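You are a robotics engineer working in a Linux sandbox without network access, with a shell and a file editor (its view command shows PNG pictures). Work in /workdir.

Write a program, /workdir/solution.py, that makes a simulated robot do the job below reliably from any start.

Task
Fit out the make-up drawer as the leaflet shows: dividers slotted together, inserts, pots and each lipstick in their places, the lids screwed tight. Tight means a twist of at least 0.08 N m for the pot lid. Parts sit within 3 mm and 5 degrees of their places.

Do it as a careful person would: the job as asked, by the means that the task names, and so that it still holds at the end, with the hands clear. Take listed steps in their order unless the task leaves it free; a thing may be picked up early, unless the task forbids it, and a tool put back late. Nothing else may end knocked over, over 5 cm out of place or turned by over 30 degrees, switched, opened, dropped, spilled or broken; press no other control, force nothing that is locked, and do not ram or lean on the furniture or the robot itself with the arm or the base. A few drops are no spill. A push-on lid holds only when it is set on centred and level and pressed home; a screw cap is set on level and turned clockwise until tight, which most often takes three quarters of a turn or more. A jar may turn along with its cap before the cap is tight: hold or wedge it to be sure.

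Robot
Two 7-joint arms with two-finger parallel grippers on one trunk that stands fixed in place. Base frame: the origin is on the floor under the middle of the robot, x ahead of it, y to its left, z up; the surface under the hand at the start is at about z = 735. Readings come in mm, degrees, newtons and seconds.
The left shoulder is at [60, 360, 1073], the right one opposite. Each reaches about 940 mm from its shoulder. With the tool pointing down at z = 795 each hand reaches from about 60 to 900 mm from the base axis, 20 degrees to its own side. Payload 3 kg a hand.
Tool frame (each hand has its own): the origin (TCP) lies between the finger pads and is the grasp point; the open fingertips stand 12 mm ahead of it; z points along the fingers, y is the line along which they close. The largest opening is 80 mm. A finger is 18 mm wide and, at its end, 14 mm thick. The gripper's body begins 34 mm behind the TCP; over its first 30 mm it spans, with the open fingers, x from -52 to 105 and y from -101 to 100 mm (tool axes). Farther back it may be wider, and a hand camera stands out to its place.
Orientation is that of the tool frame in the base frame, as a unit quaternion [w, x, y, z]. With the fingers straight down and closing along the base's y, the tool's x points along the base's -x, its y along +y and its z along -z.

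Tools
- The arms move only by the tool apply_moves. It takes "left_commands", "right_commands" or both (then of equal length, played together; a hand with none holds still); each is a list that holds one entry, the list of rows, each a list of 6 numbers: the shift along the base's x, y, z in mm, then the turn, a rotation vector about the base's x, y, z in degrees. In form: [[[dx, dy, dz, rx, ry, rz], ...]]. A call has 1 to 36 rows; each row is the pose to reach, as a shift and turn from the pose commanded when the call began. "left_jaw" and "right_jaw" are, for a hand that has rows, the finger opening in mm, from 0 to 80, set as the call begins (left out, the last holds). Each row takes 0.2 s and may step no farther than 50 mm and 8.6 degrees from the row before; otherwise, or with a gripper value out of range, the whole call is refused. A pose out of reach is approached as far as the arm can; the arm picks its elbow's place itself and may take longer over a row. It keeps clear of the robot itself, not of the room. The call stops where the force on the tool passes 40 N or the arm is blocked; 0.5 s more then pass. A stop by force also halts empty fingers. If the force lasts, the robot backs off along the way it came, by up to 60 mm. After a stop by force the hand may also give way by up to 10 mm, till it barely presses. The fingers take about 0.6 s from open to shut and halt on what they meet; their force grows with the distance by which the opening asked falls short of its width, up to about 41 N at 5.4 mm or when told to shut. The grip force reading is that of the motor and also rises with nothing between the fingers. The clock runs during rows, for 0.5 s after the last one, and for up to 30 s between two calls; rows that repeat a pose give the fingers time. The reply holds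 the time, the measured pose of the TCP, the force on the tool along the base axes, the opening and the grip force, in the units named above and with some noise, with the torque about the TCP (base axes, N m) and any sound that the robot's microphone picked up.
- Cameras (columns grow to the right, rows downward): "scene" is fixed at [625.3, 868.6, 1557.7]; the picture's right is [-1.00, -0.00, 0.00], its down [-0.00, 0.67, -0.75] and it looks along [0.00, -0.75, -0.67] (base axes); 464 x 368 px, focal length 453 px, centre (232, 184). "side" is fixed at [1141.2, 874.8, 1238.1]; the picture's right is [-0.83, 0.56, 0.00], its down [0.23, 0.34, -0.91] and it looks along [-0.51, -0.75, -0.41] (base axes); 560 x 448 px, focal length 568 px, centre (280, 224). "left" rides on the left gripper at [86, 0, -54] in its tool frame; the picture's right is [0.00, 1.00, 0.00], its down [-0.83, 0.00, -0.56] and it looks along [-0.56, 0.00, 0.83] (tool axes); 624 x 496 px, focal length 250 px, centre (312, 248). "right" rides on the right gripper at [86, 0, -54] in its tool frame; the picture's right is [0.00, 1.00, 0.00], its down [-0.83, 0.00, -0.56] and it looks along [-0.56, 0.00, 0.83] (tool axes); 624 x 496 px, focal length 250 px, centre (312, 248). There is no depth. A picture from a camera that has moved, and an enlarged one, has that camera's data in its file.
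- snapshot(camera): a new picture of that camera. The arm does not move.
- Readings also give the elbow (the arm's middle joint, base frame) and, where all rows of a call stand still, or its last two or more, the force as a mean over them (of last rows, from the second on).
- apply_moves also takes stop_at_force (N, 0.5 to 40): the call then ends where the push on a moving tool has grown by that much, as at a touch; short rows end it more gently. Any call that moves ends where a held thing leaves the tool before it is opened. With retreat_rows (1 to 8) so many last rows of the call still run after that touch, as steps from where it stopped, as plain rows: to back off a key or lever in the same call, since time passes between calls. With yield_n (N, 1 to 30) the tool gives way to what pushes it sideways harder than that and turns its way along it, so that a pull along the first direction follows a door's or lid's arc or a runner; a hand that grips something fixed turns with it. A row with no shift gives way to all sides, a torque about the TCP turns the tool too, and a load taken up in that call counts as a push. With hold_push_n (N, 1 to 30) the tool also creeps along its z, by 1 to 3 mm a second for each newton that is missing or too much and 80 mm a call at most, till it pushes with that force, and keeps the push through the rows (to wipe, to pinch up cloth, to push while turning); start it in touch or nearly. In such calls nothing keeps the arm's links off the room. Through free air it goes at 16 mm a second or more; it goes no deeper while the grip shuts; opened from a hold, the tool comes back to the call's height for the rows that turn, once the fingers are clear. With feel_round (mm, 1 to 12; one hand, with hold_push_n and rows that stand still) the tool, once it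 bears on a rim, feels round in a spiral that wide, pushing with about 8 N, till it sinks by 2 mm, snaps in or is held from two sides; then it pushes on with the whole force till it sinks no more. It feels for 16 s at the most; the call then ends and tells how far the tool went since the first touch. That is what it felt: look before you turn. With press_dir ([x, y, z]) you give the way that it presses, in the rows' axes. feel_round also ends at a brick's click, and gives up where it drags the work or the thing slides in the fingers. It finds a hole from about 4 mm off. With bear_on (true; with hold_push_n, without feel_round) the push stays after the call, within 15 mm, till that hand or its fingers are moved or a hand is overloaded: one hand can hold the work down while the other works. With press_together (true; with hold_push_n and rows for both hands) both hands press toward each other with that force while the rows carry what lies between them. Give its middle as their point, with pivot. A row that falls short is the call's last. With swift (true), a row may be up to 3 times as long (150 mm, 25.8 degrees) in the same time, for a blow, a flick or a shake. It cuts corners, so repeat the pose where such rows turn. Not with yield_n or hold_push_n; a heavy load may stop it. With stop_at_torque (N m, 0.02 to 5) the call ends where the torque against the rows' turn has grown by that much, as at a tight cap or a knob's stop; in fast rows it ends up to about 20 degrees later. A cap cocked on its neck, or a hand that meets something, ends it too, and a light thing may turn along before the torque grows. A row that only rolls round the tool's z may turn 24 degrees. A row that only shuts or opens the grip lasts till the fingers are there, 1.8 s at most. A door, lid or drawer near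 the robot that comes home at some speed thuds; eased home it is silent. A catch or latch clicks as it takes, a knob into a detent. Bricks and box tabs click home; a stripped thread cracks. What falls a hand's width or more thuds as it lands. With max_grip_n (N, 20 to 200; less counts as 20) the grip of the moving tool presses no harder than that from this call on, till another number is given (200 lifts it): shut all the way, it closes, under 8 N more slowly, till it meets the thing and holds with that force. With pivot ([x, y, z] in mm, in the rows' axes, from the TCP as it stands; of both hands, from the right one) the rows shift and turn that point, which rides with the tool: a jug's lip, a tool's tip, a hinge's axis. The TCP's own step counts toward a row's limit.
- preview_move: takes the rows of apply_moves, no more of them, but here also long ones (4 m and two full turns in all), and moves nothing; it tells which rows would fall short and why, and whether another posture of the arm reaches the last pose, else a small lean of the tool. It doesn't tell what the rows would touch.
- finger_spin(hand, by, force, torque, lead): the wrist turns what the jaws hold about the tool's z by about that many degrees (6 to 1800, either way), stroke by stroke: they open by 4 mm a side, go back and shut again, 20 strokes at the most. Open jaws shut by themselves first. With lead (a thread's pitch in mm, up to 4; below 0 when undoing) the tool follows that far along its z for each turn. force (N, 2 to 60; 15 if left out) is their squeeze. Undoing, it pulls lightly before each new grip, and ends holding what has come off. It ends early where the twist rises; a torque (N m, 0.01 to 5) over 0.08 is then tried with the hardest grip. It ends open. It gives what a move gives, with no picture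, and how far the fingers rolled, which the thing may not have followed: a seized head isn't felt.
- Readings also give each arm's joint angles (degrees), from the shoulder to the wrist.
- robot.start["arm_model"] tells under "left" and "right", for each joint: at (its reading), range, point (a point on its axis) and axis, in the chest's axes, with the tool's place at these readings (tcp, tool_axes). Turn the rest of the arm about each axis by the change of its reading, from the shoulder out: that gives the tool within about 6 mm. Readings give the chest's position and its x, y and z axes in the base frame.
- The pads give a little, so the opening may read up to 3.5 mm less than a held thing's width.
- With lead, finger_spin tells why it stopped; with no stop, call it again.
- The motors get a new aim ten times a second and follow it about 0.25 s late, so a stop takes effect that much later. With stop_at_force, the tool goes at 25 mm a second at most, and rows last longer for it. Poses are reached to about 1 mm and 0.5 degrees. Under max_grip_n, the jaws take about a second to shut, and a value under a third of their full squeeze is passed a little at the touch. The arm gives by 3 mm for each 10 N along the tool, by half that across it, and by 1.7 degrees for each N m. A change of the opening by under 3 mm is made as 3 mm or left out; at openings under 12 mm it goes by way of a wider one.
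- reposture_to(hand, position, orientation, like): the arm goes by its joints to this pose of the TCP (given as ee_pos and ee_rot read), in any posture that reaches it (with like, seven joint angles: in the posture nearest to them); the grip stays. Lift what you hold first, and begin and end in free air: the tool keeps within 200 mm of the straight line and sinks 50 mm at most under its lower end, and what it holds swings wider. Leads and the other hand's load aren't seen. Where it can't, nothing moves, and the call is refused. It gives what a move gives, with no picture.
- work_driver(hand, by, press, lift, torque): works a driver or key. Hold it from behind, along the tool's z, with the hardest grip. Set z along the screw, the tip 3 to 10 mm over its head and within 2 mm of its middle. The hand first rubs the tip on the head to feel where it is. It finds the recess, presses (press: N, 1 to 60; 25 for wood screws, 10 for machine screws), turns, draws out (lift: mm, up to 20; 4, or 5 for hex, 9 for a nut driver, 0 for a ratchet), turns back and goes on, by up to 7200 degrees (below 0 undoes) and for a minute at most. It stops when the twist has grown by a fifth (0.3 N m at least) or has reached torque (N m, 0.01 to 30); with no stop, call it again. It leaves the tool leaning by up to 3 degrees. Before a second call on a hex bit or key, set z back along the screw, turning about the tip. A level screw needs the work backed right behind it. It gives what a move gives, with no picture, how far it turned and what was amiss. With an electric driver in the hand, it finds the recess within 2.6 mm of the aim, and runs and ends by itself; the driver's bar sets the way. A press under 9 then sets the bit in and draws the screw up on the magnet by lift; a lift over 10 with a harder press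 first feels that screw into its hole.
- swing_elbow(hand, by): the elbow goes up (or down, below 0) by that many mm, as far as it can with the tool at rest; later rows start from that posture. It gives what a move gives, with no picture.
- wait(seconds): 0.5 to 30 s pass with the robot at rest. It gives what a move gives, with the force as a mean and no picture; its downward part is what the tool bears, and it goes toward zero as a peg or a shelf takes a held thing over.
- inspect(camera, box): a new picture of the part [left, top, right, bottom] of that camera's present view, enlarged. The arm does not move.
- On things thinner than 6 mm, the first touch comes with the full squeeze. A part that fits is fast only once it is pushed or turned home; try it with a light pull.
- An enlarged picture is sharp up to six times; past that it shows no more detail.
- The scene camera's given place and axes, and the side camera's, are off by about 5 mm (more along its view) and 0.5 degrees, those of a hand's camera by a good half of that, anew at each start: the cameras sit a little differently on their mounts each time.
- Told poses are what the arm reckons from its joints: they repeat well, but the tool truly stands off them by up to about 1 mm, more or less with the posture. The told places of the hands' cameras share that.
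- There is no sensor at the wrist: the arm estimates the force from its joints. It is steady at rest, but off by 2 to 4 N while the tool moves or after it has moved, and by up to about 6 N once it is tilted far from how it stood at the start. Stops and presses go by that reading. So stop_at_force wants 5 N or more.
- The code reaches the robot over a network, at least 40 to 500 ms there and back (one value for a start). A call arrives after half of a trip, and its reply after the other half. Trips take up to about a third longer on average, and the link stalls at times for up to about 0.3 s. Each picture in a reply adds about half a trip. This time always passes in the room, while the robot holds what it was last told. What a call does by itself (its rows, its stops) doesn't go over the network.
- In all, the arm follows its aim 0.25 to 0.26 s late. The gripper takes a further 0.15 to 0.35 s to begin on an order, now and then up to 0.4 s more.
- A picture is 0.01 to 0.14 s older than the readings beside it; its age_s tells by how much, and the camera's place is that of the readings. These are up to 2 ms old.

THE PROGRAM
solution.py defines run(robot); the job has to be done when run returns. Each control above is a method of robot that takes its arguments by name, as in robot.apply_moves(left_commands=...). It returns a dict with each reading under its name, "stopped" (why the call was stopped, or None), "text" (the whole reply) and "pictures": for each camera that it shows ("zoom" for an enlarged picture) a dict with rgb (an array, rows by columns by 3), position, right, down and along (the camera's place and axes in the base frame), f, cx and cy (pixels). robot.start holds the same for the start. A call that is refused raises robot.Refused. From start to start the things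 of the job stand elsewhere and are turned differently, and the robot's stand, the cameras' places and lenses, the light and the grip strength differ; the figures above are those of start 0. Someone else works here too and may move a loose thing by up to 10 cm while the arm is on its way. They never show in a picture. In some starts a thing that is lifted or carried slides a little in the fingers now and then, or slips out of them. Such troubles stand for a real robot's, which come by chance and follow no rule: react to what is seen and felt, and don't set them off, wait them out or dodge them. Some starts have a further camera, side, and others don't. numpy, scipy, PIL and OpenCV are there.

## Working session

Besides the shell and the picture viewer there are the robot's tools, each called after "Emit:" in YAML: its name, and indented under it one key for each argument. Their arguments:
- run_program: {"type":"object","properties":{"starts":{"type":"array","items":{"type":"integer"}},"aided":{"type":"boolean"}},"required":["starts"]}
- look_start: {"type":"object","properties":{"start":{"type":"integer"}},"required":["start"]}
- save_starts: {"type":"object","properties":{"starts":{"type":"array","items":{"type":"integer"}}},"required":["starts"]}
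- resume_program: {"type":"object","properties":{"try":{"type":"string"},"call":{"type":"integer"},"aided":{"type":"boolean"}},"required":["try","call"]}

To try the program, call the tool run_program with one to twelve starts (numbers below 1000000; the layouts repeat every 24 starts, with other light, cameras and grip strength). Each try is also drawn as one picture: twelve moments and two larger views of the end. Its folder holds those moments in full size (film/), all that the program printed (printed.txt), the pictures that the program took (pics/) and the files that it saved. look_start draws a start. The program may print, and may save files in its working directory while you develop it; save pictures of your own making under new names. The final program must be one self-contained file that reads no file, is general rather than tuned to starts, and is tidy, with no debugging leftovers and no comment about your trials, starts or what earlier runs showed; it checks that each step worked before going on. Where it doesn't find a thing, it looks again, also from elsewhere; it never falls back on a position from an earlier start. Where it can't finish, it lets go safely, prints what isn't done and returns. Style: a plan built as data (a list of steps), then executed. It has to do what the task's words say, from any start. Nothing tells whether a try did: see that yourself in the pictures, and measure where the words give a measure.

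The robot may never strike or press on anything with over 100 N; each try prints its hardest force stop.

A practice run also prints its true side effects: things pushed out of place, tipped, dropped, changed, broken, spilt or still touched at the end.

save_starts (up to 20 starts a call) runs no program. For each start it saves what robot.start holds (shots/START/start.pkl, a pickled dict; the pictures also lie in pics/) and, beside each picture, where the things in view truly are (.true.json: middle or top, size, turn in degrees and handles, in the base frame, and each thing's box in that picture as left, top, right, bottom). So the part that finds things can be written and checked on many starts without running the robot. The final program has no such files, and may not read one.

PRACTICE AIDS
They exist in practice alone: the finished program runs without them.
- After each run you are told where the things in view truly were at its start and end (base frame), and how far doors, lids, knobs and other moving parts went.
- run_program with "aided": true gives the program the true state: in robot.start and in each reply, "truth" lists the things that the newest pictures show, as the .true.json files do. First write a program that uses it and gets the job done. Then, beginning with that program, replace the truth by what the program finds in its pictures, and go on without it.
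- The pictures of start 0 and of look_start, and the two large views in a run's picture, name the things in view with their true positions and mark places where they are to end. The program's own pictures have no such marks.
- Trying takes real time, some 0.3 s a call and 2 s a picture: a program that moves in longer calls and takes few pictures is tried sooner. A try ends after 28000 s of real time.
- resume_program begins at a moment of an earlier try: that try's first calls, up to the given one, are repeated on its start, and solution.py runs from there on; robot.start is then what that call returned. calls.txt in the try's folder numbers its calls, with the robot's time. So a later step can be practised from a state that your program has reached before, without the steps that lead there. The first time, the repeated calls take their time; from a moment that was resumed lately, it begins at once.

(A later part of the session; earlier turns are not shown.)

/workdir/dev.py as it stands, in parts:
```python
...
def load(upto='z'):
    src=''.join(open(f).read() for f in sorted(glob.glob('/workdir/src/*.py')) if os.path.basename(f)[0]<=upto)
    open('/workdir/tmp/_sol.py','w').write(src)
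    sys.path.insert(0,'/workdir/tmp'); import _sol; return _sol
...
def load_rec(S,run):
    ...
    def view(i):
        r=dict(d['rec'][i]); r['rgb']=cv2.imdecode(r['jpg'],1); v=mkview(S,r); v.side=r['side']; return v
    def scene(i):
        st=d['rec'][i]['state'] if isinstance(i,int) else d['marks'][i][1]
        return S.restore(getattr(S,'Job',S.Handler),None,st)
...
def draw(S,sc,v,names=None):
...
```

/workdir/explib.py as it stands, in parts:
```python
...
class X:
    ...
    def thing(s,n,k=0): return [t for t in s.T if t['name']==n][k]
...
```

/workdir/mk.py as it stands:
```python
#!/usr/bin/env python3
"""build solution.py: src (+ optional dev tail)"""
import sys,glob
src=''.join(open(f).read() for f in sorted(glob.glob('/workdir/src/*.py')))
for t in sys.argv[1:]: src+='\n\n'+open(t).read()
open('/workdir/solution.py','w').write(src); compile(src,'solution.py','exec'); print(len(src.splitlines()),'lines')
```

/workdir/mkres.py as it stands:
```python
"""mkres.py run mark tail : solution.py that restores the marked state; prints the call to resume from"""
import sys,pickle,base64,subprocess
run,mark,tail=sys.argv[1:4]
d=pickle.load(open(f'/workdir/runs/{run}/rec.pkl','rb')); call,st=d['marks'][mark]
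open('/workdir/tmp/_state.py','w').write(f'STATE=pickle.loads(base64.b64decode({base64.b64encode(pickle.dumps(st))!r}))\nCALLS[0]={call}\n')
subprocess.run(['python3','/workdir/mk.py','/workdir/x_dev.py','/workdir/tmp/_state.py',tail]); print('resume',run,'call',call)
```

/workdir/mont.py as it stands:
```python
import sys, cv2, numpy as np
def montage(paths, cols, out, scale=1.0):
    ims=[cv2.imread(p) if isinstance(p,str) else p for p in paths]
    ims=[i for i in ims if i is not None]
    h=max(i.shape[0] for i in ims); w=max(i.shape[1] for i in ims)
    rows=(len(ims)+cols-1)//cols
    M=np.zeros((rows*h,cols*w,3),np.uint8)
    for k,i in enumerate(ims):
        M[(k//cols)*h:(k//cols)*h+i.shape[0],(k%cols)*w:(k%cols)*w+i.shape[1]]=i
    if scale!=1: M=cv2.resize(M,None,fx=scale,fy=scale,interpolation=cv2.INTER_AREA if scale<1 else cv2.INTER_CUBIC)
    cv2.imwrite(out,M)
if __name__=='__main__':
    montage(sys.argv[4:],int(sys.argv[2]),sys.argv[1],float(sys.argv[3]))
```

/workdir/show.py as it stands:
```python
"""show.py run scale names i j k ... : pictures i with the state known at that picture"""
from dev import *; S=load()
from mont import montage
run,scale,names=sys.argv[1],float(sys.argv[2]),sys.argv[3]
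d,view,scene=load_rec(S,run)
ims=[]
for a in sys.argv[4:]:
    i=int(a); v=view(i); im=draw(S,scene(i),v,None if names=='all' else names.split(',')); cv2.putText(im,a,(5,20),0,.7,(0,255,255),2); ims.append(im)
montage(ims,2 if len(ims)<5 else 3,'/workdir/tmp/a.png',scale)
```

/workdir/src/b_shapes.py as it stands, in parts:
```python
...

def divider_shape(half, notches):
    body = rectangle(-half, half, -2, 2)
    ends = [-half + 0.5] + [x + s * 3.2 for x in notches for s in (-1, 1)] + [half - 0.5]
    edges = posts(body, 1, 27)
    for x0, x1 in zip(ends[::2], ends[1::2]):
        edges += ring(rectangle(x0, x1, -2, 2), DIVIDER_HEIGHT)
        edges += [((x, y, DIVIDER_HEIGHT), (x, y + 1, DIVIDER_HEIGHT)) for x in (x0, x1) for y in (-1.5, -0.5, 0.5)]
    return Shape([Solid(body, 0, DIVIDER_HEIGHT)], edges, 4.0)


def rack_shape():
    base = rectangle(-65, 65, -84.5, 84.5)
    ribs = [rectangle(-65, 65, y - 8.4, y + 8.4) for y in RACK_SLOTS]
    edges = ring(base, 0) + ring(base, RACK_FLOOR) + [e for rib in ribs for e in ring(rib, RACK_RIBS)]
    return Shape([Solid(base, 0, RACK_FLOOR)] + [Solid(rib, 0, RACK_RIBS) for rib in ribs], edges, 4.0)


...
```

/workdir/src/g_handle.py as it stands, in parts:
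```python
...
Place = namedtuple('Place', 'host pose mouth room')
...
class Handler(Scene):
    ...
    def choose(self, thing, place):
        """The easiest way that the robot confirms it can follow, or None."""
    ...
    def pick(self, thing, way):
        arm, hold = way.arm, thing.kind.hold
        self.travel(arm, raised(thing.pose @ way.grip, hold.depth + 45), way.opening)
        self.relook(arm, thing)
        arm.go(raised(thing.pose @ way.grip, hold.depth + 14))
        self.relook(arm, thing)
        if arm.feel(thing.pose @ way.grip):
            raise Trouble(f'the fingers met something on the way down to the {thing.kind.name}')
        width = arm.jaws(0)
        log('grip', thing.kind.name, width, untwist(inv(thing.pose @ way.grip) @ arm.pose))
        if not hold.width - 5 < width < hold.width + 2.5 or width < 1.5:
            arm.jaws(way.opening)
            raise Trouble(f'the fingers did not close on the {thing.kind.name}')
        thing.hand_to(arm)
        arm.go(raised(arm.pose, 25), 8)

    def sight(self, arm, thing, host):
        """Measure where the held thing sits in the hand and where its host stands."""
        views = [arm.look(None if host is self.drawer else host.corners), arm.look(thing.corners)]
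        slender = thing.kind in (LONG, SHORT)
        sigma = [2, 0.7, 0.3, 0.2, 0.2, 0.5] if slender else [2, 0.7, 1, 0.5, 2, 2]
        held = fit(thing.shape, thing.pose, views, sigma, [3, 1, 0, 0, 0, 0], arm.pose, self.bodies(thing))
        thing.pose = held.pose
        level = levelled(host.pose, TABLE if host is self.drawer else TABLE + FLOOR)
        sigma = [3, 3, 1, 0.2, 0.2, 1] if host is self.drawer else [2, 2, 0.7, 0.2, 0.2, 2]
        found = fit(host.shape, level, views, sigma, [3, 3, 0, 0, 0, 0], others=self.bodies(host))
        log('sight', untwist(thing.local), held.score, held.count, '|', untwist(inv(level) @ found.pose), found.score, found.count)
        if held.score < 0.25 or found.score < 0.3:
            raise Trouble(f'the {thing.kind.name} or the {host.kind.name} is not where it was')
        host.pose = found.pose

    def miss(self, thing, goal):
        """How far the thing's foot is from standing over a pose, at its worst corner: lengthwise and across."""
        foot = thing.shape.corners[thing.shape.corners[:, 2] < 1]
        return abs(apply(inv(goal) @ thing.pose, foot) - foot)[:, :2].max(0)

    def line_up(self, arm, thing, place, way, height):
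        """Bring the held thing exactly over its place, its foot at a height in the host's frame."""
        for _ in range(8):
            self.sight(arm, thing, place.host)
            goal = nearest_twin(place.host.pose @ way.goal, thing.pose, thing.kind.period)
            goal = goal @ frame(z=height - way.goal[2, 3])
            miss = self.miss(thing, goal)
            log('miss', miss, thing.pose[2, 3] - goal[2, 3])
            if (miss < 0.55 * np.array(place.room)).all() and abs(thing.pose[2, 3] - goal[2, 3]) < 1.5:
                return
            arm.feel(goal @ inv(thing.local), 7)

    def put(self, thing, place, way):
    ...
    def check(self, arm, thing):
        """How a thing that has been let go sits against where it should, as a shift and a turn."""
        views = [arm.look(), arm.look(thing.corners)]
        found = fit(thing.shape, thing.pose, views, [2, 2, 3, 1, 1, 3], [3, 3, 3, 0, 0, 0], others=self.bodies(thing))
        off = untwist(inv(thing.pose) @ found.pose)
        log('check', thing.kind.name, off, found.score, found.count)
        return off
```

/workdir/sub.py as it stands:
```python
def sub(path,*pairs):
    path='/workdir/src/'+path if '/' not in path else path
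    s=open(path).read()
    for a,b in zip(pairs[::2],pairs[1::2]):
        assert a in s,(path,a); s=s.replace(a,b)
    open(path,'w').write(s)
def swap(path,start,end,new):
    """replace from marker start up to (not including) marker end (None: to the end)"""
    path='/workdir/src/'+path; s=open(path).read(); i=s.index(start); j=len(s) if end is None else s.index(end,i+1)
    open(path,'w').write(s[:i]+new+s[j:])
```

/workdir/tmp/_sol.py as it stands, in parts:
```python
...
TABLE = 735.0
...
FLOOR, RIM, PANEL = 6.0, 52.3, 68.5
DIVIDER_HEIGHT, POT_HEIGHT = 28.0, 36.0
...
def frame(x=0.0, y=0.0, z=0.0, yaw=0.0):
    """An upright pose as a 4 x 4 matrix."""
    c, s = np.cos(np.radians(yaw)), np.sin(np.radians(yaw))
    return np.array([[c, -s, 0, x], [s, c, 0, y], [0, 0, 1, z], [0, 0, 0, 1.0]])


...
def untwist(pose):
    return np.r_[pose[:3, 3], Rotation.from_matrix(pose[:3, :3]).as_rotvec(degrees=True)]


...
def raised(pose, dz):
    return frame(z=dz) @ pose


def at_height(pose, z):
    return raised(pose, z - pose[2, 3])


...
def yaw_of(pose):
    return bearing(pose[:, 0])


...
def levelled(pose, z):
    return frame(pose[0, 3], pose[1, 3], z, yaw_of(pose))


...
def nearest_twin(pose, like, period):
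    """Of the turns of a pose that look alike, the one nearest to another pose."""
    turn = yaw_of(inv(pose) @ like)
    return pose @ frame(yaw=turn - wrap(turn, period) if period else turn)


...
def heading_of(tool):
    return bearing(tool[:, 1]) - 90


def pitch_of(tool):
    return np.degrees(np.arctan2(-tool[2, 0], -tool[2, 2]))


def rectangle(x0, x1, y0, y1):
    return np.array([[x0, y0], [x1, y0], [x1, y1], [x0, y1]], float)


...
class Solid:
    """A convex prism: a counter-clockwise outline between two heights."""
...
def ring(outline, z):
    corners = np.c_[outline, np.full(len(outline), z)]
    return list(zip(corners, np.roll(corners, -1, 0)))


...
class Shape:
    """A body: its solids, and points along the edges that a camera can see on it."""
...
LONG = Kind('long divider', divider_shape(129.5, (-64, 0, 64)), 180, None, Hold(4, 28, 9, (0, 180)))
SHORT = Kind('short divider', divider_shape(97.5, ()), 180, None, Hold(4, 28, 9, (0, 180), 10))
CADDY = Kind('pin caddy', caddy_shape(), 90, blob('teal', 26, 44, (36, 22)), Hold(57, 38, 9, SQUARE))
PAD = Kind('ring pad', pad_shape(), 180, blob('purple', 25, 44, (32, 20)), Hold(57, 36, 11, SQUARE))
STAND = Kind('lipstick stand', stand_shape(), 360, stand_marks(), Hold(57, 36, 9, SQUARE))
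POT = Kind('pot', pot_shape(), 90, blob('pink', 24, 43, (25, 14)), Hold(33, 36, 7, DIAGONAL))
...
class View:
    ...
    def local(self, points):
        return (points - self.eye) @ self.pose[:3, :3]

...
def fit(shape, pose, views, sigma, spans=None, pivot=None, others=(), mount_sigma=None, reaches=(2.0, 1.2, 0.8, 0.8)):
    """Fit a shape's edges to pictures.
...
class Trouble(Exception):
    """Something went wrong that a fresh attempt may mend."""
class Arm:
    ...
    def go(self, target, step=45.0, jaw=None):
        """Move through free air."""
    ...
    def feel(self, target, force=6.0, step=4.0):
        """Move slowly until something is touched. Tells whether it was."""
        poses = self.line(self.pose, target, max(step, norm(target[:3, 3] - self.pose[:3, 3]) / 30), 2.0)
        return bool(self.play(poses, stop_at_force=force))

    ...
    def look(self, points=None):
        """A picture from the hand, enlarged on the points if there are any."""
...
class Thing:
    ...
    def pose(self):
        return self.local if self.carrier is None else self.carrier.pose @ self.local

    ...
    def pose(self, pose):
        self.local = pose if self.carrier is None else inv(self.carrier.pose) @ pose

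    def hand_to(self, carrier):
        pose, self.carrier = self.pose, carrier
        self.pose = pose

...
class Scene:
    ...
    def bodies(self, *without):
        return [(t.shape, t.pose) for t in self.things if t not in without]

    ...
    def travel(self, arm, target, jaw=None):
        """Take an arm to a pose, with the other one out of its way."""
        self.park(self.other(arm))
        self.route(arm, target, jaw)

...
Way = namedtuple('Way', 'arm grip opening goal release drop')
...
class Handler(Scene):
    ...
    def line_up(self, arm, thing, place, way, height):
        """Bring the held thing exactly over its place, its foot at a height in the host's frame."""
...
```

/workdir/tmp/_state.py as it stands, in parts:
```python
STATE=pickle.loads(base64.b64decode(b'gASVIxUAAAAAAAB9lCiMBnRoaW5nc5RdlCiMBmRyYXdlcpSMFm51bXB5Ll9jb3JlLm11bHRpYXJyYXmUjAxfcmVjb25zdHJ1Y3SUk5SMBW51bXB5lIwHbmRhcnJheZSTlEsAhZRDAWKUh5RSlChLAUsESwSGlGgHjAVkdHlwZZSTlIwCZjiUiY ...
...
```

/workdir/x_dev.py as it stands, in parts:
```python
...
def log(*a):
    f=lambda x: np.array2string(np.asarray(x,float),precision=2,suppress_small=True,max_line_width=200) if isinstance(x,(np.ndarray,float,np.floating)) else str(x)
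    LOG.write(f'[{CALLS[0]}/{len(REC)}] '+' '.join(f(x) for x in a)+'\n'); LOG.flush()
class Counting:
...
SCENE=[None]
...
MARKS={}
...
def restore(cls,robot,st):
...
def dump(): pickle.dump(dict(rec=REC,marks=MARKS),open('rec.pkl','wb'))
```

View /workdir/tmp/a.png

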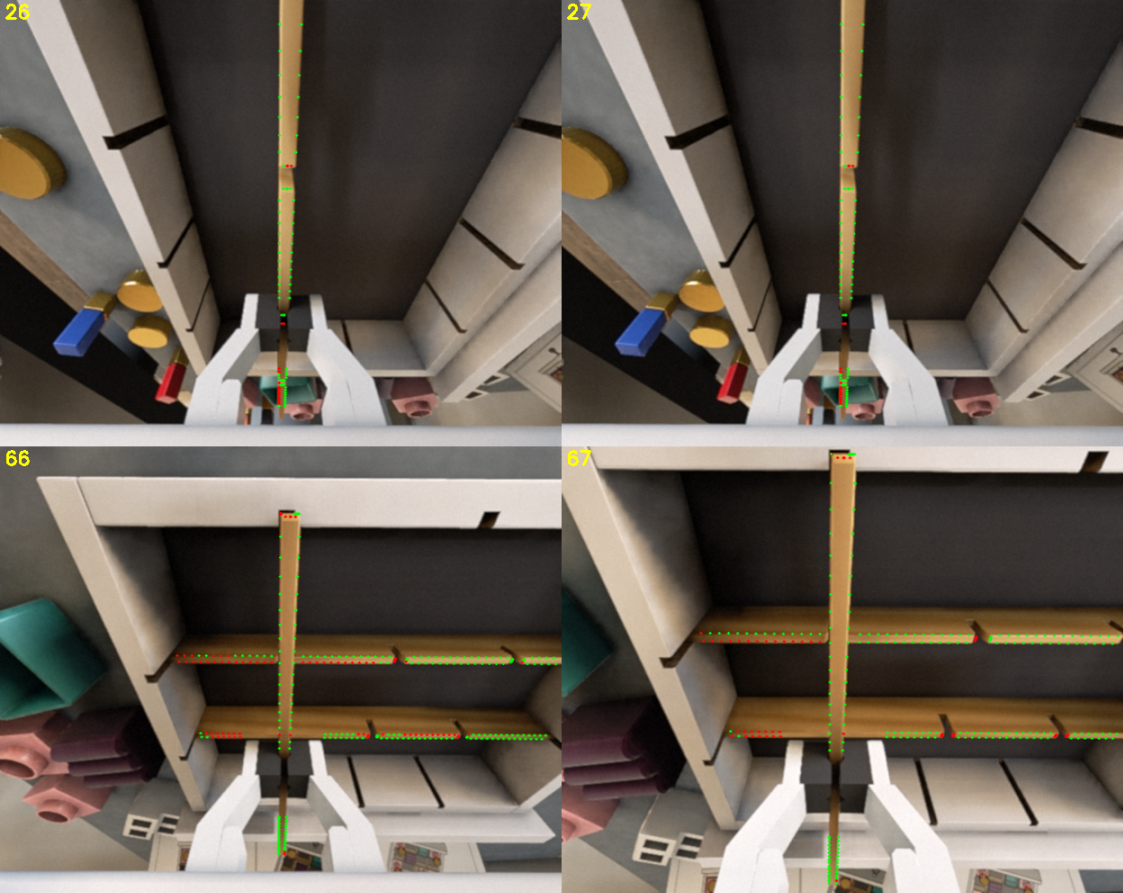

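```bash
cd /workdir && cut -c1-170 runs/016_start12/log.txt | head -40; python3 show.py 016_start12 0.6 divider 2 10 16 20 24 28
```

```text
[97/2] sight [  -0.13    0.7    31.52   -0.08 -179.67    0.  ] 0.92 184 | [ 0.86  1.3   0.05 -0.03  0.01  0.1 ] 0.91 1207
[100/4] sight [  -0.11    0.67   31.45   -0.16 -179.61   -0.01] 0.94 186 | [ 0.39  0.01 -0.33 -0.06 -0.01 -0.02] 0.9 1084
[101/4] TRY (0, 0, 0) along 0.25 ends 0.59 -0.59 hit False went 14.9 [ 0.9  0.6 -0.2] [0.06 0.17 0.12]
[105/6] sight [  -0.07    0.64   31.46   -0.08 -179.62   -0.02] 0.92 186 | [-0.06  0.08 -0.22 -0.04  0.01 -0.01] 0.87 1088
[106/6] TRY (0, 0.6, 0) along 0.36 ends -0.56 0.75 hit False went 14.5 [ 1.  -1.2  1.2] [0.07 0.2  0.12]
[110/8] sight [  -0.07    0.69   31.45   -0.17 -179.66   -0.01] 0.87 184 | [ 0.14  0.27 -0.3  -0.07  0.01  0.02] 0.86 1075
[111/8] TRY (0, 1.0, 0) along 0.08 ends 0.15 1.17 hit False went 14.0 [ 0.   0.8 -0.1] [-0.11 -0.02  0.13]
[115/10] sight [  -0.06    0.63   31.47   -0.17 -179.63   -0.01] 0.89 186 | [-0.28 -0.41 -0.27 -0.04 -0.01 -0.03] 0.87 1090
[116/10] TRY (0, 1.5, 0) along -0.10 ends 1.23 -0.03 hit False went 13.5 [0.  0.5 2. ] [-0.04  0.03  0.02]
[120/12] sight [  -0.03    0.68   31.46   -0.08 -179.63    0.  ] 0.94 186 | [ 0.26  0.17 -0.17 -0.06 -0.02  0.01] 0.86 1094
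[121/12] TRY (0, 2, 0) along -0.64 ends 0.14 1.45 hit False went 14.8 [ 0.8 -0.4  1.3] [0.11 0.04 0.17]
[125/14] sight [  -0.04    0.6    31.5    -0.17 -179.62   -0.02] 0.91 186 | [-0.46  0.06 -0.18 -0.03 -0.01 -0.01] 0.87 1084
[126/14] TRY (0, -1, 0) along -0.12 ends -1.55 -0.54 hit False went 13.3 [1.2 0.  1.2] [0.09 0.04 0.07]
[130/16] sight [   1.55    0.47   31.46    0.34 -179.69   -0.  ] 0.8 186 | [ 0.26 -0.09 -0.11 -0.04  0.01 -0.02] 0.87 1099
[131/16] TRY (0, -1.5, 0) along -1.68 ends -3.31 -1.06 hit False went 14.6 [-0.5  0.2  0.7] [ 0.02 -0.01 -0.06]
[135/18] sight [   1.6     0.52   31.56    0.04 -179.64   -0.01] 0.83 186 | [ 0.08  0.01 -0.21 -0.08  0.02  0.02] 0.89 1083
[136/18] TRY (1, 0, 0) along 1.13 ends -0.81 -1.69 hit False went 14.3 [0.2 0.9 1. ] [ 0.1  -0.05  0.07]
[140/20] sight [   1.64    0.51   31.61   -0.12 -179.61   -0.02] 0.83 186 | [-0.08  0.08 -0.26 -0.04  0.   -0.01] 0.86 1086
[141/20] TRY (1.6, 0, 0) along 1.76 ends -1.73 -0.73 hit False went 14.1 [-0.9 -0.7  1.8] [-0.02 -0.08 -0.03]
[145/22] sight [   1.65    0.52   31.59   -0.17 -179.63   -0.03] 0.81 186 | [ 0.01 -0.07 -0.21 -0.03  0.    0.02] 0.87 1070
[146/22] TRY (2.5, 0, 0) along 2.58 ends -0.10 -1.44 hit False went 14.2 [-1.  -0.2  1.9] [ 0.05 -0.11  0.  ]
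[150/24] sight [   1.61    0.51   31.43   -0.18 -179.7    -0.03] 0.81 186 | [-0.14 -0.06 -0.06 -0.05  0.02 -0.01] 0.86 1088
[151/24] TRY (-1.5, 0, 0) along -0.86 ends -0.93 0.03 hit False went 14.8 [-1.2 -1.1  1.5] [0.17 0.05 0.1 ]
[155/26] sight [   1.62    0.47   31.46   -0.14 -179.68   -0.02] 0.87 186 | [ 0.08  0.07 -0.31 -0.05  0.01 -0.  ] 0.87 1086
[156/26] TRY (0, 0, 0.5) along 0.05 ends -0.06 -1.27 hit False went 13.8 [0.9 2.8 2. ] [-0.03  0.07  0.16]
[160/28] sight [   1.62    0.49   31.43   -0.17 -179.72   -0.01] 0.82 186 | [-0.72 -0.15 -0.16 -0.06 -0.01  0.13] 0.89 1092
[161/28] TRY (0, 0, 0.8) along 1.07 ends 1.02 -1.96 hit False went 13.7 [0.6 0.2 1. ] [-0.02  0.15  0.08]
[165/30] sight [   1.61    0.47   31.5    -0.11 -179.69   -0.  ] 0.83 186 | [ 0.05 -0.01 -0.12 -0.04  0.01  0.01] 0.85 1102
[166/30] TRY (0, 0.8, 0.4) along 0.01 ends 1.35 -1.38 hit False went 14.6 [-1.  -0.1  1. ] [ 0.07 -0.03  0.16]
```

View /workdir/tmp/a.png

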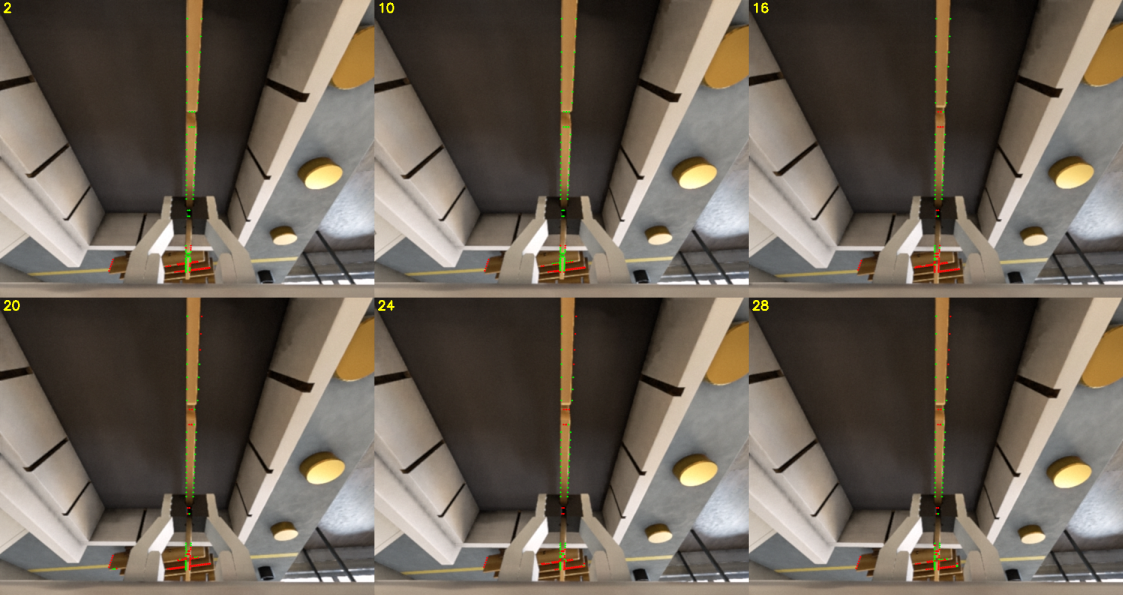

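```bash
cd /workdir
python3 - <<'E'
from sub import *
swap('b_shapes.py','def divider_shape','def rack_shape','''def divider_shape(half, notches):
    ends = [-half + 0.3] + [x + s * 3.2 for x in notches for s in (-1, 1)] + [half - 0.3]
    edges = []
    for x0, x1 in zip(ends[::2], ends[1::2]):
        edges += ring(rectangle(x0, x1, -2, 2), DIVIDER_HEIGHT)
        edges += [((x, y, DIVIDER_HEIGHT), (x, y + 0.3, DIVIDER_HEIGHT)) for x in (x0, x1) for y in np.arange(-1.2, 1.1, 0.3)]
    return Shape([Solid(rectangle(-half, half, -2, 2), 0, DIVIDER_HEIGHT)], edges, 4.0)


''')
E
cat > t8.py <<'E'
from dev import *; S=load(); import time
from numpy.linalg import inv
run=sys.argv[1]; d,view,scene=load_rec(S,run)
anchor=None
for i in map(int,sys.argv[2:]):
    sc=scene(i); arm=sc.arms[0]; t=sc.load(arm); V=[view(i),view(i+1)]; arm.pose=V[0].tool
    if anchor is None: anchor=t.local.copy()
    out=[]
    for spans in ([1.5,1,0,0,0,0],[5,1,0,0,8,0]):
        t0=time.time(); f=S.fit(t.shape,arm.pose@anchor,V,[2,.7,.5,.2,2,.5],spans,arm.pose,sc.bodies(t)); out+=[S.untwist(inv(arm.pose)@f.pose@inv(anchor)),round(f.score,2),round(time.time()-t0,2)]
    print(i,*out)
E
python3 t8.py 016_start12 0 2 4 10 12 14 16 20 24 28; python3 t8.py 015_start12 64 66 68 70 72 74 76 78
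```

```text
0 [-0.12  1.05 -0.3  -0.    0.35  0.03] 0.91 0.03 [-0.11  1.05 -0.32 -0.    0.37  0.03] 0.91 0.03
2 [-0.1   1.05 -0.35 -0.    0.38  0.04] 0.92 0.03 [-0.09  1.05 -0.36 -0.    0.39  0.04] 0.92 0.03
4 [-0.12  1.03 -0.24 -0.    0.31  0.09] 0.96 0.03 [-0.11  1.02 -0.25 -0.    0.31  0.09] 0.95 0.03
10 [-0.12  1.06 -0.24 -0.    0.3   0.12] 0.91 0.03 [-0.11  1.06 -0.25 -0.    0.31  0.12] 0.92 0.03
12 [-0.21  1.1  -0.11 -0.    0.18  0.04] 0.93 0.03 [-0.2   1.1  -0.12 -0.    0.19  0.04] 0.93 0.03
14 [ 1.37  1.04 -0.05 -0.   -0.06  0.3 ] 0.73 0.03 [-0.01  1.15  0.17 -0.02 -4.66  0.38] 0.91 0.03
16 [1.31 0.94 0.15 0.   0.02 0.16] 0.79 0.03 [-0.    1.02  0.06 -0.01 -4.56  0.22] 0.85 0.02
20 [ 1.52  0.99 -0.06 -0.    0.23 -0.02] 0.81 0.03 [-0.06  1.07  0.07 -0.   -4.67  0.05] 0.88 0.02
24 [ 1.48  0.87 -0.07  0.    0.13  0.07] 0.83 0.03 [ 0.01  1.07 -0.11 -0.   -4.53  0.03] 0.87 0.03
28 [ 1.36  0.9  -0.    0.   -0.23  0.07] 0.79 0.03 [ 0.57  1.09  0.14 -0.01 -4.92  0.04] 0.9 0.02
64 [ 0.16  0.35 -0.19 -0.    1.62 -0.03] 0.89 0.02 [ 0.16  0.35 -0.19 -0.    1.62 -0.03] 0.89 0.02
66 [ 0.29  0.27 -0.08  0.    2.11  0.01] 0.96 0.02 [ 0.48  0.27  0.13 -0.01  6.74 -0.14] 0.98 0.02
68 [-0.1   0.27 -0.1   0.    1.95  0.03] 0.97 0.02 [ 1.1   0.27  0.1  -0.01  6.46 -0.12] 0.99 0.02
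70 [-1.46  0.22 -0.06  0.    2.06  0.05] 0.97 0.02 [ 4.    0.23  0.11 -0.    5.7  -0.08] 0.92 0.02
72 [-0.09  0.22 -0.06  0.    1.98  0.02] 0.93 0.02 [ 0.13  0.24  0.15 -0.01  6.47 -0.13] 0.99 0.02
74 [ 1.32  0.31 -0.03  0.    2.34  0.03] 0.96 0.02 [ 1.31  0.31 -0.05  0.    2.48  0.02] 0.95 0.02
76 [ 1.21  0.24 -0.01  0.    2.54  0.04] 0.9 0.02 [ 1.28  0.28  0.1  -0.01  6.58 -0.11] 0.99 0.02
78 [-0.14  0.34 -0.01  0.    2.58 -0.  ] 0.93 0.02 [-0.14  0.34 -0.01  0.    2.58 -0.  ] 0.93 0.02
```

```bash
cd /workdir && python3 - <<'E'
from sub import *
swap('g_handle.py','    def sight(','    def miss(','''    def sight_load(self, arm, thing, views):
        """Measure where the held thing sits in the hand: as it was gripped, unless a slip fits clearly better."""
        start, others, slender = arm.pose @ thing.gripped, self.bodies(thing), thing.kind in (LONG, SHORT)
        firm = fit(thing.shape, start, views, [0.5, 0.7, 0.3, 0.2, 0.2, 0.5] if slender else [1, 0.7, 0.7, 0.5, 1, 2],
                   [1, 1, 0, 0, 0, 0], arm.pose, others)
        slid = fit(thing.shape, start, views, [2, 0.7, 0.5, 0.2, 2, 0.5] if slender else [2, 0.7, 2, 0.5, 3, 2],
                   [5, 1, 0 if slender else 5, 0, 8, 0], arm.pose, others)
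        best = slid if slid.score > firm.score + 0.06 else firm
        log('load', *[x for f in (firm, slid) for x in (untwist(inv(arm.pose) @ f.pose @ inv(thing.gripped)), f.score)], best.count)
        if best.score < 0.25:
            raise Trouble(f'the {thing.kind.name} is not in the hand')
        thing.pose = best.pose

    def sight_host(self, host, views):
        level = levelled(host.pose, TABLE if host is self.drawer else TABLE + FLOOR)
        sigma = [3, 3, 1, 0.2, 0.2, 1] if host is self.drawer else [2, 2, 0.7, 0.2, 0.2, 2]
        found = fit(host.shape, level, views, sigma, [3, 3, 0, 0, 0, 0], others=self.bodies(host))
        log('host', untwist(inv(level) @ found.pose), found.score, found.count)
        if found.score < 0.3:
            raise Trouble(f'the {host.kind.name} is not where it was')
        host.pose = found.pose

    def sight(self, arm, thing, host):
        views = [arm.look(None if host is self.drawer else host.corners), arm.look(thing.corners)]
        self.sight_load(arm, thing, views)
        self.sight_host(host, views)

''')
sub('g_handle.py','''        thing.hand_to(arm)
''','''        thing.hand_to(arm)
        thing.gripped = thing.local
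''','for _ in range(8):','for _ in range(6):')
E
cat > x_c.py <<'E'
def run(robot):
    try:
        sc=restore(Handler,Counting(robot),STATE); SCENE[0]=sc
        one=lambda k: [t for t in sc.things if t.kind is k and t.carrier is None][0]
        D=sc.drawer; stand=one(STAND)
        steps=[(CADDY,Place(D,frame(-32,-64,FLOOR),RIM,(1.5,1.5))),(PAD,Place(D,frame(32,0,FLOOR),34,(1.5,1.5))),(STAND,Place(D,frame(-32,64,FLOOR),RIM,(1.5,1.5)))]
        steps+=[(POT,Place(D,frame(x,y,FLOOR),RIM,(2,2))) for x in (-96,96) for y in (-64,64)]
        for kind,place in steps:
            t=one(kind)
            way=sc.choose(t,place)
            if way is None: log('NO WAY',kind.name); t.hand_to(sc.leaflet); continue
            log('way',kind.name,way.arm.side,heading_of(way.grip),pitch_of(way.grip),way.opening,way.release,way.drop)
            sc.pick(t,way); mark(sc,f'picked{len(MARKS)}'); sc.put(t,place,way); sc.check(way.arm,t); mark(sc,f'put{len(MARKS)}')
    except Exception: log(traceback.format_exc())
    dump()
E
python3 mkres.py 015_start12 put10 x_c.py
```

```text
1241 lines
resume 015_start12 call 288
```

Emit:
resume_program:
  try: "015_start12"
  call: 288

```text
start 12: the program ran to its end; ended at 319 s after 23 calls; force stops 0; side effects: pin caddy is still touched; picture: runs/017_start12/film.png
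truly, at the start (base frame, mm): make-up drawer middle [543.0, 454.0, 769.0], turned 80.0 degrees; long divider middle [567.0, 836.0, 759.0], turned 11.0 degrees; long divider middle [574.0, 801.0, 759.0], turned 11.0 degrees; short divider middle [580.0, 767.0, 759.0], turned 11.0 degrees; short divider middle [587.0, 733.0, 759.0], turned 11.0 degrees; short divider middle [594.0, 698.0, 759.0], turned 11.0 degrees; lipstick stand middle [665.0, 230.0, 755.0], turned 143.0 degrees; ring pad middle [552.0, 246.0, 755.0], turned -90.0 degrees; pin caddy middle [463.0, 238.0, 754.0], turned -85.0 degrees; red lipstick middle [337.0, 285.0, 760.0], turned -148.0 degrees; orange lipstick middle [371.0, 103.0, 760.0], turned -83.0 degrees; black lipstick middle [412.0, 120.0, 760.0], turned -177.0 degrees; blue lipstick middle [308.0, 396.0, 760.0], turned -113.0 degrees; square pot middle [373.0, 184.0, 753.0], turned -80.0 degrees; square pot middle [468.0, 154.0, 753.0], turned -99.0 degrees; square pot middle [544.0, 172.0, 753.0], turned -92.0 degrees
truly, at the end (base frame, mm): make-up drawer middle [544.0, 454.0, 769.0], turned 80.0 degrees; long divider middle [555.0, 452.0, 755.0], turned -100.0 degrees; long divider middle [492.0, 463.0, 755.0], turned -100.0 degrees; short divider middle [535.0, 521.0, 755.0], turned -10.0 degrees; short divider middle [523.0, 457.0, 755.0], turned -10.0 degrees; short divider middle [512.0, 395.0, 755.0], turned -10.0 degrees; lipstick stand middle [665.0, 230.0, 755.0], turned 143.0 degrees; ring pad middle [552.0, 246.0, 755.0], turned -90.0 degrees; pin caddy middle [579.0, 415.0, 788.0], turned -100.0 degrees; red lipstick middle [337.0, 285.0, 760.0], turned -148.0 degrees; orange lipstick middle [371.0, 103.0,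 760.0], turned -83.0 degrees; black lipstick middle [412.0, 120.0, 760.0], turned -177.0 degrees; blue lipstick middle [308.0, 396.0, 760.0], turned -113.0 degrees; square pot middle [373.0, 184.0, 753.0], turned -80.0 degrees; square pot middle [468.0, 154.0, 753.0], turned -99.0 degrees; square pot middle [544.0, 172.0, 753.0], turned -92.0 degrees
```

```bash
cd /workdir && cut -c1-170 runs/017_start12/log.txt | head -40; python3 show.py 017_start12 0.6 all 0 1 2 3 4 5
```

```text
[293/0] way pin caddy left 0. 0. 71 65 0
[297/1] relook pin caddy [ 0.21  0.72 -0.   -0.   -0.   -1.06] 0.83 279
[299/2] relook pin caddy [ 0.22 -0.09  0.    0.   -0.    0.1 ] 0.84 280
[301/2] grip pin caddy 56. [-0.45 -0.06  0.   -0.33 -0.36 -0.2 ]
[302/2] == mark picked0
[307/4] load [-0.13  0.73  0.63  0.06 -0.26 -0.1 ] 0.77 [-0.17  0.71  0.69  0.08 -0.27 -0.03] 0.75 506
[307/4] host [ 0.37 -0.77  0.06  0.04 -0.   -0.3 ] 0.81 361
[307/4] miss [0.54 0.35] 24.21
[310/6] load [-0.08  0.7   0.6   0.   -0.21 -0.16] 0.78 [-0.1   0.7   0.63  0.01 -0.21 -0.13] 0.78 506
[310/6] host [ 0.38 -0.12  0.08  0.17  0.   -0.01] 0.84 296
[310/6] miss [0.15 0.38] 0.12
[311/6]    stopped: stopped in row 8 (left hand): the force on the tool changed by as much as was asked; the commanded pose now lies on the row's line, as far along as th
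[311/6] down True 27.71 [-0.7  0.6  1.2] [ 0.02 -0.12 -0.07]
[311/6] Traceback (most recent call last):
  File "solution.py", line 1239, in run
    sc.pick(t,way); mark(sc,f'picked{len(MARKS)}'); sc.put(t,place,way); sc.check(way.arm,t); mark(sc,f'put{len(MARKS)}')
                                                    ~~~~~~^^^^^^^^^^^^^
  File "solution.py", line 1164, in put
    raise Trouble(f'the {thing.kind.name} did not go in')
<run_path>.Trouble: the pin caddy did not go in
```

View /workdir/tmp/a.png

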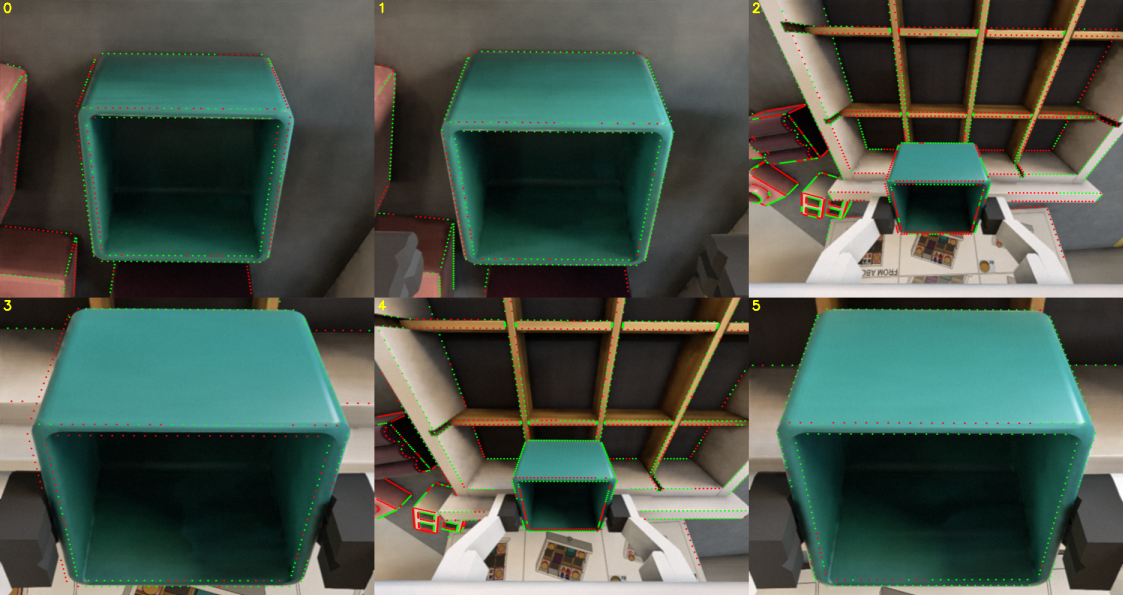

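```bash
cd /workdir && cat > t9.py <<'E'
from dev import *; S=load(); import time
from numpy.linalg import inv
d,view,scene=load_rec(S,'017_start12')
for i in (0,1,2,4):
    sc=scene(i); print(i,'drawer',sc.drawer.pose[:3,3],S.yaw_of(sc.drawer.pose),'caddy',[t.pose[:3,3] for t in sc.things if t.kind is S.CADDY], view(i).tool[:3,3])
sc=scene(4); arm=sc.arms[0]; t=sc.load(arm); V=[view(4),view(5)]; arm.pose=V[0].tool
t.gripped=scene('picked0').load(scene('picked0').arms[0]) and None
t.gripped=[x for x in d['marks']['picked0'][1]['things'] if x[2]=='left'][0][1]
sc.sight_load(arm,t,V); sc.sight_host(sc.drawer,V)
print(sc.drawer.pose[:3,3],t.pose[:3,3],S.untwist(inv(sc.drawer.pose)@t.pose))
im=draw(S,sc,V[0]); cv2.imwrite('tmp/a.png',cv2.resize(im,None,fx=2,fy=2,interpolation=cv2.INTER_CUBIC))
print(S.untwist(arm.mount))
E
python3 t9.py; tail -3 runs/017_start12/calls.txt | cut -c1-900
```

```text
0 drawer [523.14 458.55 734.64] 80.17261094583166 caddy [array([463.59, 238.24, 735.  ])] [463.85 238.4  830.37]
1 drawer [523.14 458.55 734.64] 80.17261094583166 caddy [array([463.72, 238.99, 735.  ])] [463.42 239.39 798.84]
2 drawer [523.14 458.55 734.64] 80.17261094583166 caddy [array([580.49, 415.71, 815.15])] [581.09 415.71 856.45]
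4 drawer [523.96 458.78 735.06] 79.8774540115802 caddy [array([581.78, 416.01, 790.29])] [581.96 415.07 832.21]
load [-0.08  0.69  0.6   0.   -0.21 -0.15] 0.78 [-0.1   0.69  0.63  0.   -0.21 -0.15] 0.78 506
host [ 0.38 -0.12  0.08  0.17  0.   -0.01] 0.84 296
[524.14 459.14 735.08] [581.7  416.03 790.32] [-32.31 -64.08  55.42   0.09  -0.24 -90.14]
[-1.58 -2.6   0.33 -0.18  0.14 -0.34]
309 316.4 s snapshot
310 316.5 s inspect
311 319.1 s apply_moves
```

View /workdir/tmp/a.png

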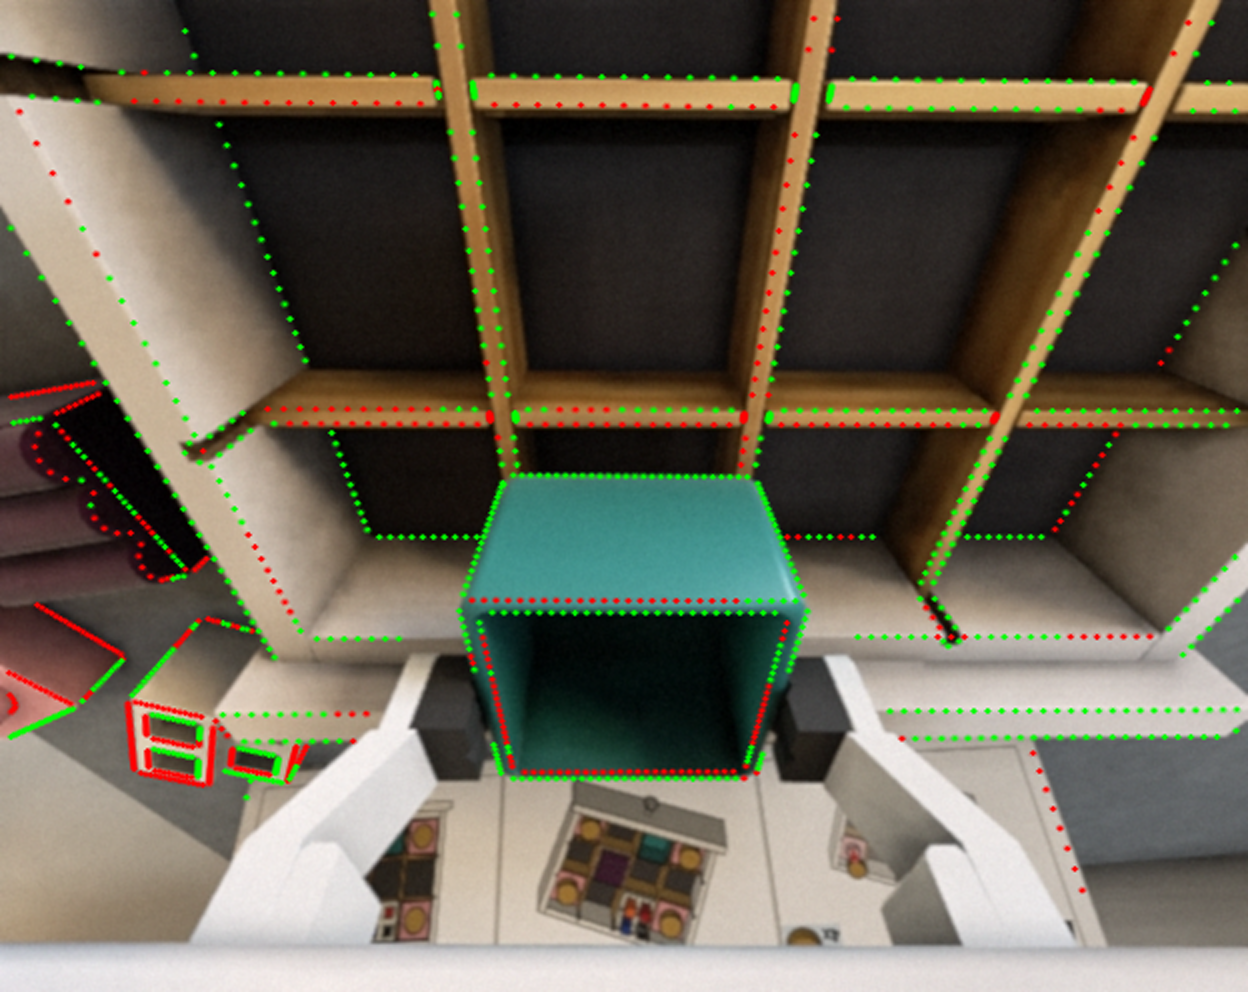

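```bash
cd /workdir && cat > x_b.py <<'E'
def run(robot):
    try:
        sc=restore(Handler,Counting(robot),STATE); SCENE[0]=sc; arm=sc.arms[0]; t=sc.load(arm); host=sc.drawer; t.gripped=t.local
        place=Place(host,frame(-32,-64,FLOOR),RIM,(1.5,1.5)); g=nearest_twin(place.pose,inv(host.pose)@t.pose,90); g=place.pose@frame(yaw=-90); way=Way(arm,None,71,g,65,0)
        sc.travel(arm,at_height(host.pose@g,TABLE+80)@inv(t.local))
        for step in (4,4,1.5):
            sc.line_up(arm,t,place,way,RIM+3)
            p0=arm.pose
            hit=arm.feel(raised(arm.pose,-52),7,step)
            log('DOWN',hit,untwist(inv(p0)@arm.pose),untwist(inv(host.pose)@t.pose),arm.force)
            sc.sight(arm,t,host); log('  seen',untwist(inv(host.pose)@t.pose))
            arm.go(p0,8)
        sc.line_up(arm,t,place,way,RIM+3); p0=arm.pose
        for k in range(1,8):
            hit=arm.feel(raised(p0,-k*7),7)
            log('STEP',hit,untwist(inv(p0)@arm.pose),arm.force)
            if hit: break
    except Exception: log(traceback.format_exc())
    dump()
E
python3 mkres.py 017_start12 picked0 x_b.py
```

```text
1245 lines
resume 017_start12 call 302
```

Emit:
resume_program:
  try: "017_start12"
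  call: 302

```text
start 12: the program ran to its end; ended at 355 s after 40 calls; force stops 0; side effects: pin caddy is still touched; picture: runs/018_start12/film.png
truly, at the start (base frame, mm): make-up drawer middle [543.0, 454.0, 769.0], turned 80.0 degrees; long divider middle [567.0, 836.0, 759.0], turned 11.0 degrees; long divider middle [574.0, 801.0, 759.0], turned 11.0 degrees; short divider middle [580.0, 767.0, 759.0], turned 11.0 degrees; short divider middle [587.0, 733.0, 759.0], turned 11.0 degrees; short divider middle [594.0, 698.0, 759.0], turned 11.0 degrees; lipstick stand middle [665.0, 230.0, 755.0], turned 143.0 degrees; ring pad middle [552.0, 246.0, 755.0], turned -90.0 degrees; pin caddy middle [463.0, 238.0, 754.0], turned -85.0 degrees; red lipstick middle [337.0, 285.0, 760.0], turned -148.0 degrees; orange lipstick middle [371.0, 103.0, 760.0], turned -83.0 degrees; black lipstick middle [412.0, 120.0, 760.0], turned -177.0 degrees; blue lipstick middle [308.0, 396.0, 760.0], turned -113.0 degrees; square pot middle [373.0, 184.0, 753.0], turned -80.0 degrees; square pot middle [468.0, 154.0, 753.0], turned -99.0 degrees; square pot middle [544.0, 172.0, 753.0], turned -92.0 degrees
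truly, at the end (base frame, mm): make-up drawer middle [544.0, 454.0, 769.0], turned 80.0 degrees; long divider middle [554.0, 452.0, 755.0], turned -100.0 degrees; long divider middle [492.0, 463.0, 755.0], turned -100.0 degrees; short divider middle [534.0, 521.0, 755.0], turned -10.0 degrees; short divider middle [523.0, 457.0, 755.0], turned -10.0 degrees; short divider middle [512.0, 395.0, 755.0], turned -10.0 degrees; lipstick stand middle [665.0, 230.0, 755.0], turned 143.0 degrees; ring pad middle [552.0, 246.0, 755.0], turned -90.0 degrees; pin caddy middle [579.0, 414.0, 760.0], turned -100.0 degrees; red lipstick middle [337.0, 285.0, 760.0], turned -148.0 degrees; orange lipstick middle [371.0, 103.0, 760.0], turned -83.0 degrees; black lipstick middle [412.0, 120.0, 760.0], turned -177.0 degrees; blue lipstick middle [308.0, 396.0, 760.0], turned -113.0 degrees; square pot middle [373.0, 184.0, 753.0], turned -80.0 degrees; square pot middle [468.0, 154.0, 753.0], turned -99.0 degrees; square pot middle [544.0, 172.0, 753.0], turned -92.0 degrees
```

```bash
cd /workdir && cut -c1-170 runs/018_start12/log.txt | grep -v "load\|host"
```

```text
[311/2] miss [0.19 0.71] 24.59
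[314/4] miss [1.22 0.52] 0.07
[317/6] miss [0.48 0.17] 0.07
[318/6]    stopped: stopped in row 15 (left hand): the force on the tool changed by as much as was asked; the commanded pose now lies on the row's line, as far along as t
[318/6] DOWN True [-1.21 -0.62 49.56  0.03 -0.03  0.06] [-32.38 -65.5    5.81   0.17   0.22 -89.79] [-0.9  1.3  3.6]
[320/8]   seen [-32.05 -65.59   7.27  -0.91  -0.62 -90.4 ]
[323/10] miss [0.51 0.2 ] -0.6
[324/10]    stopped: stopped in row 15 (left hand): the force on the tool changed by as much as was asked; the commanded pose now lies on the row's line, as far along as 
[324/10] DOWN True [-0.94 -0.85 48.97  0.04 -0.02 -0.08] [-32.52 -64.48   5.72   0.16   0.22 -89.65] [ 0.  -0.2  2.5]
[326/12]   seen [-32.17 -62.92   7.03   0.54   0.22 -90.12]
[329/14] miss [0.5  0.12] -0.29
[330/14]    stopped: stopped in row 31 (left hand): the force on the tool changed by as much as was asked; the commanded pose now lies on the row's line, as far along as 
[330/14] DOWN True [-0.25 -0.21 49.06  0.01 -0.15 -0.09] [-32.02 -63.78   5.95   0.05   0.15 -89.85] [0.2 1.5 4.1]
[332/16]   seen [-31.67 -62.26   7.02   0.39   0.18 -90.25]
[335/18] miss [0.63 0.51] -0.39
[336/18] STEP False [-0.69  0.13  6.81 -0.09 -0.11 -0.08] [-0.5  0.3  3.4]
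[337/18] STEP False [-0.23  0.   14.11 -0.09 -0.11  0.38] [-0.5  0.2  2.9]
[338/18] STEP False [-0.18 -0.76 21.   -0.09 -0.11 -0.08] [-0.3  0.5  1.7]
[339/18] STEP False [ 0.63 -0.04 27.91  0.28  0.21 -0.07] [-0.9  0.4  2. ]
[340/18] STEP False [-0.44 -0.21 35.11 -0.09 -0.11  0.04] [-1.   1.2  3. ]
[341/18] STEP False [-0.62  0.08 41.71 -0.09 -0.11  0.04] [-1.1  0.3  2.6]
[342/18] STEP False [ 0.28 -1.04 48.71  0.4   0.31 -0.07] [-0.2  0.8  3.5]
```

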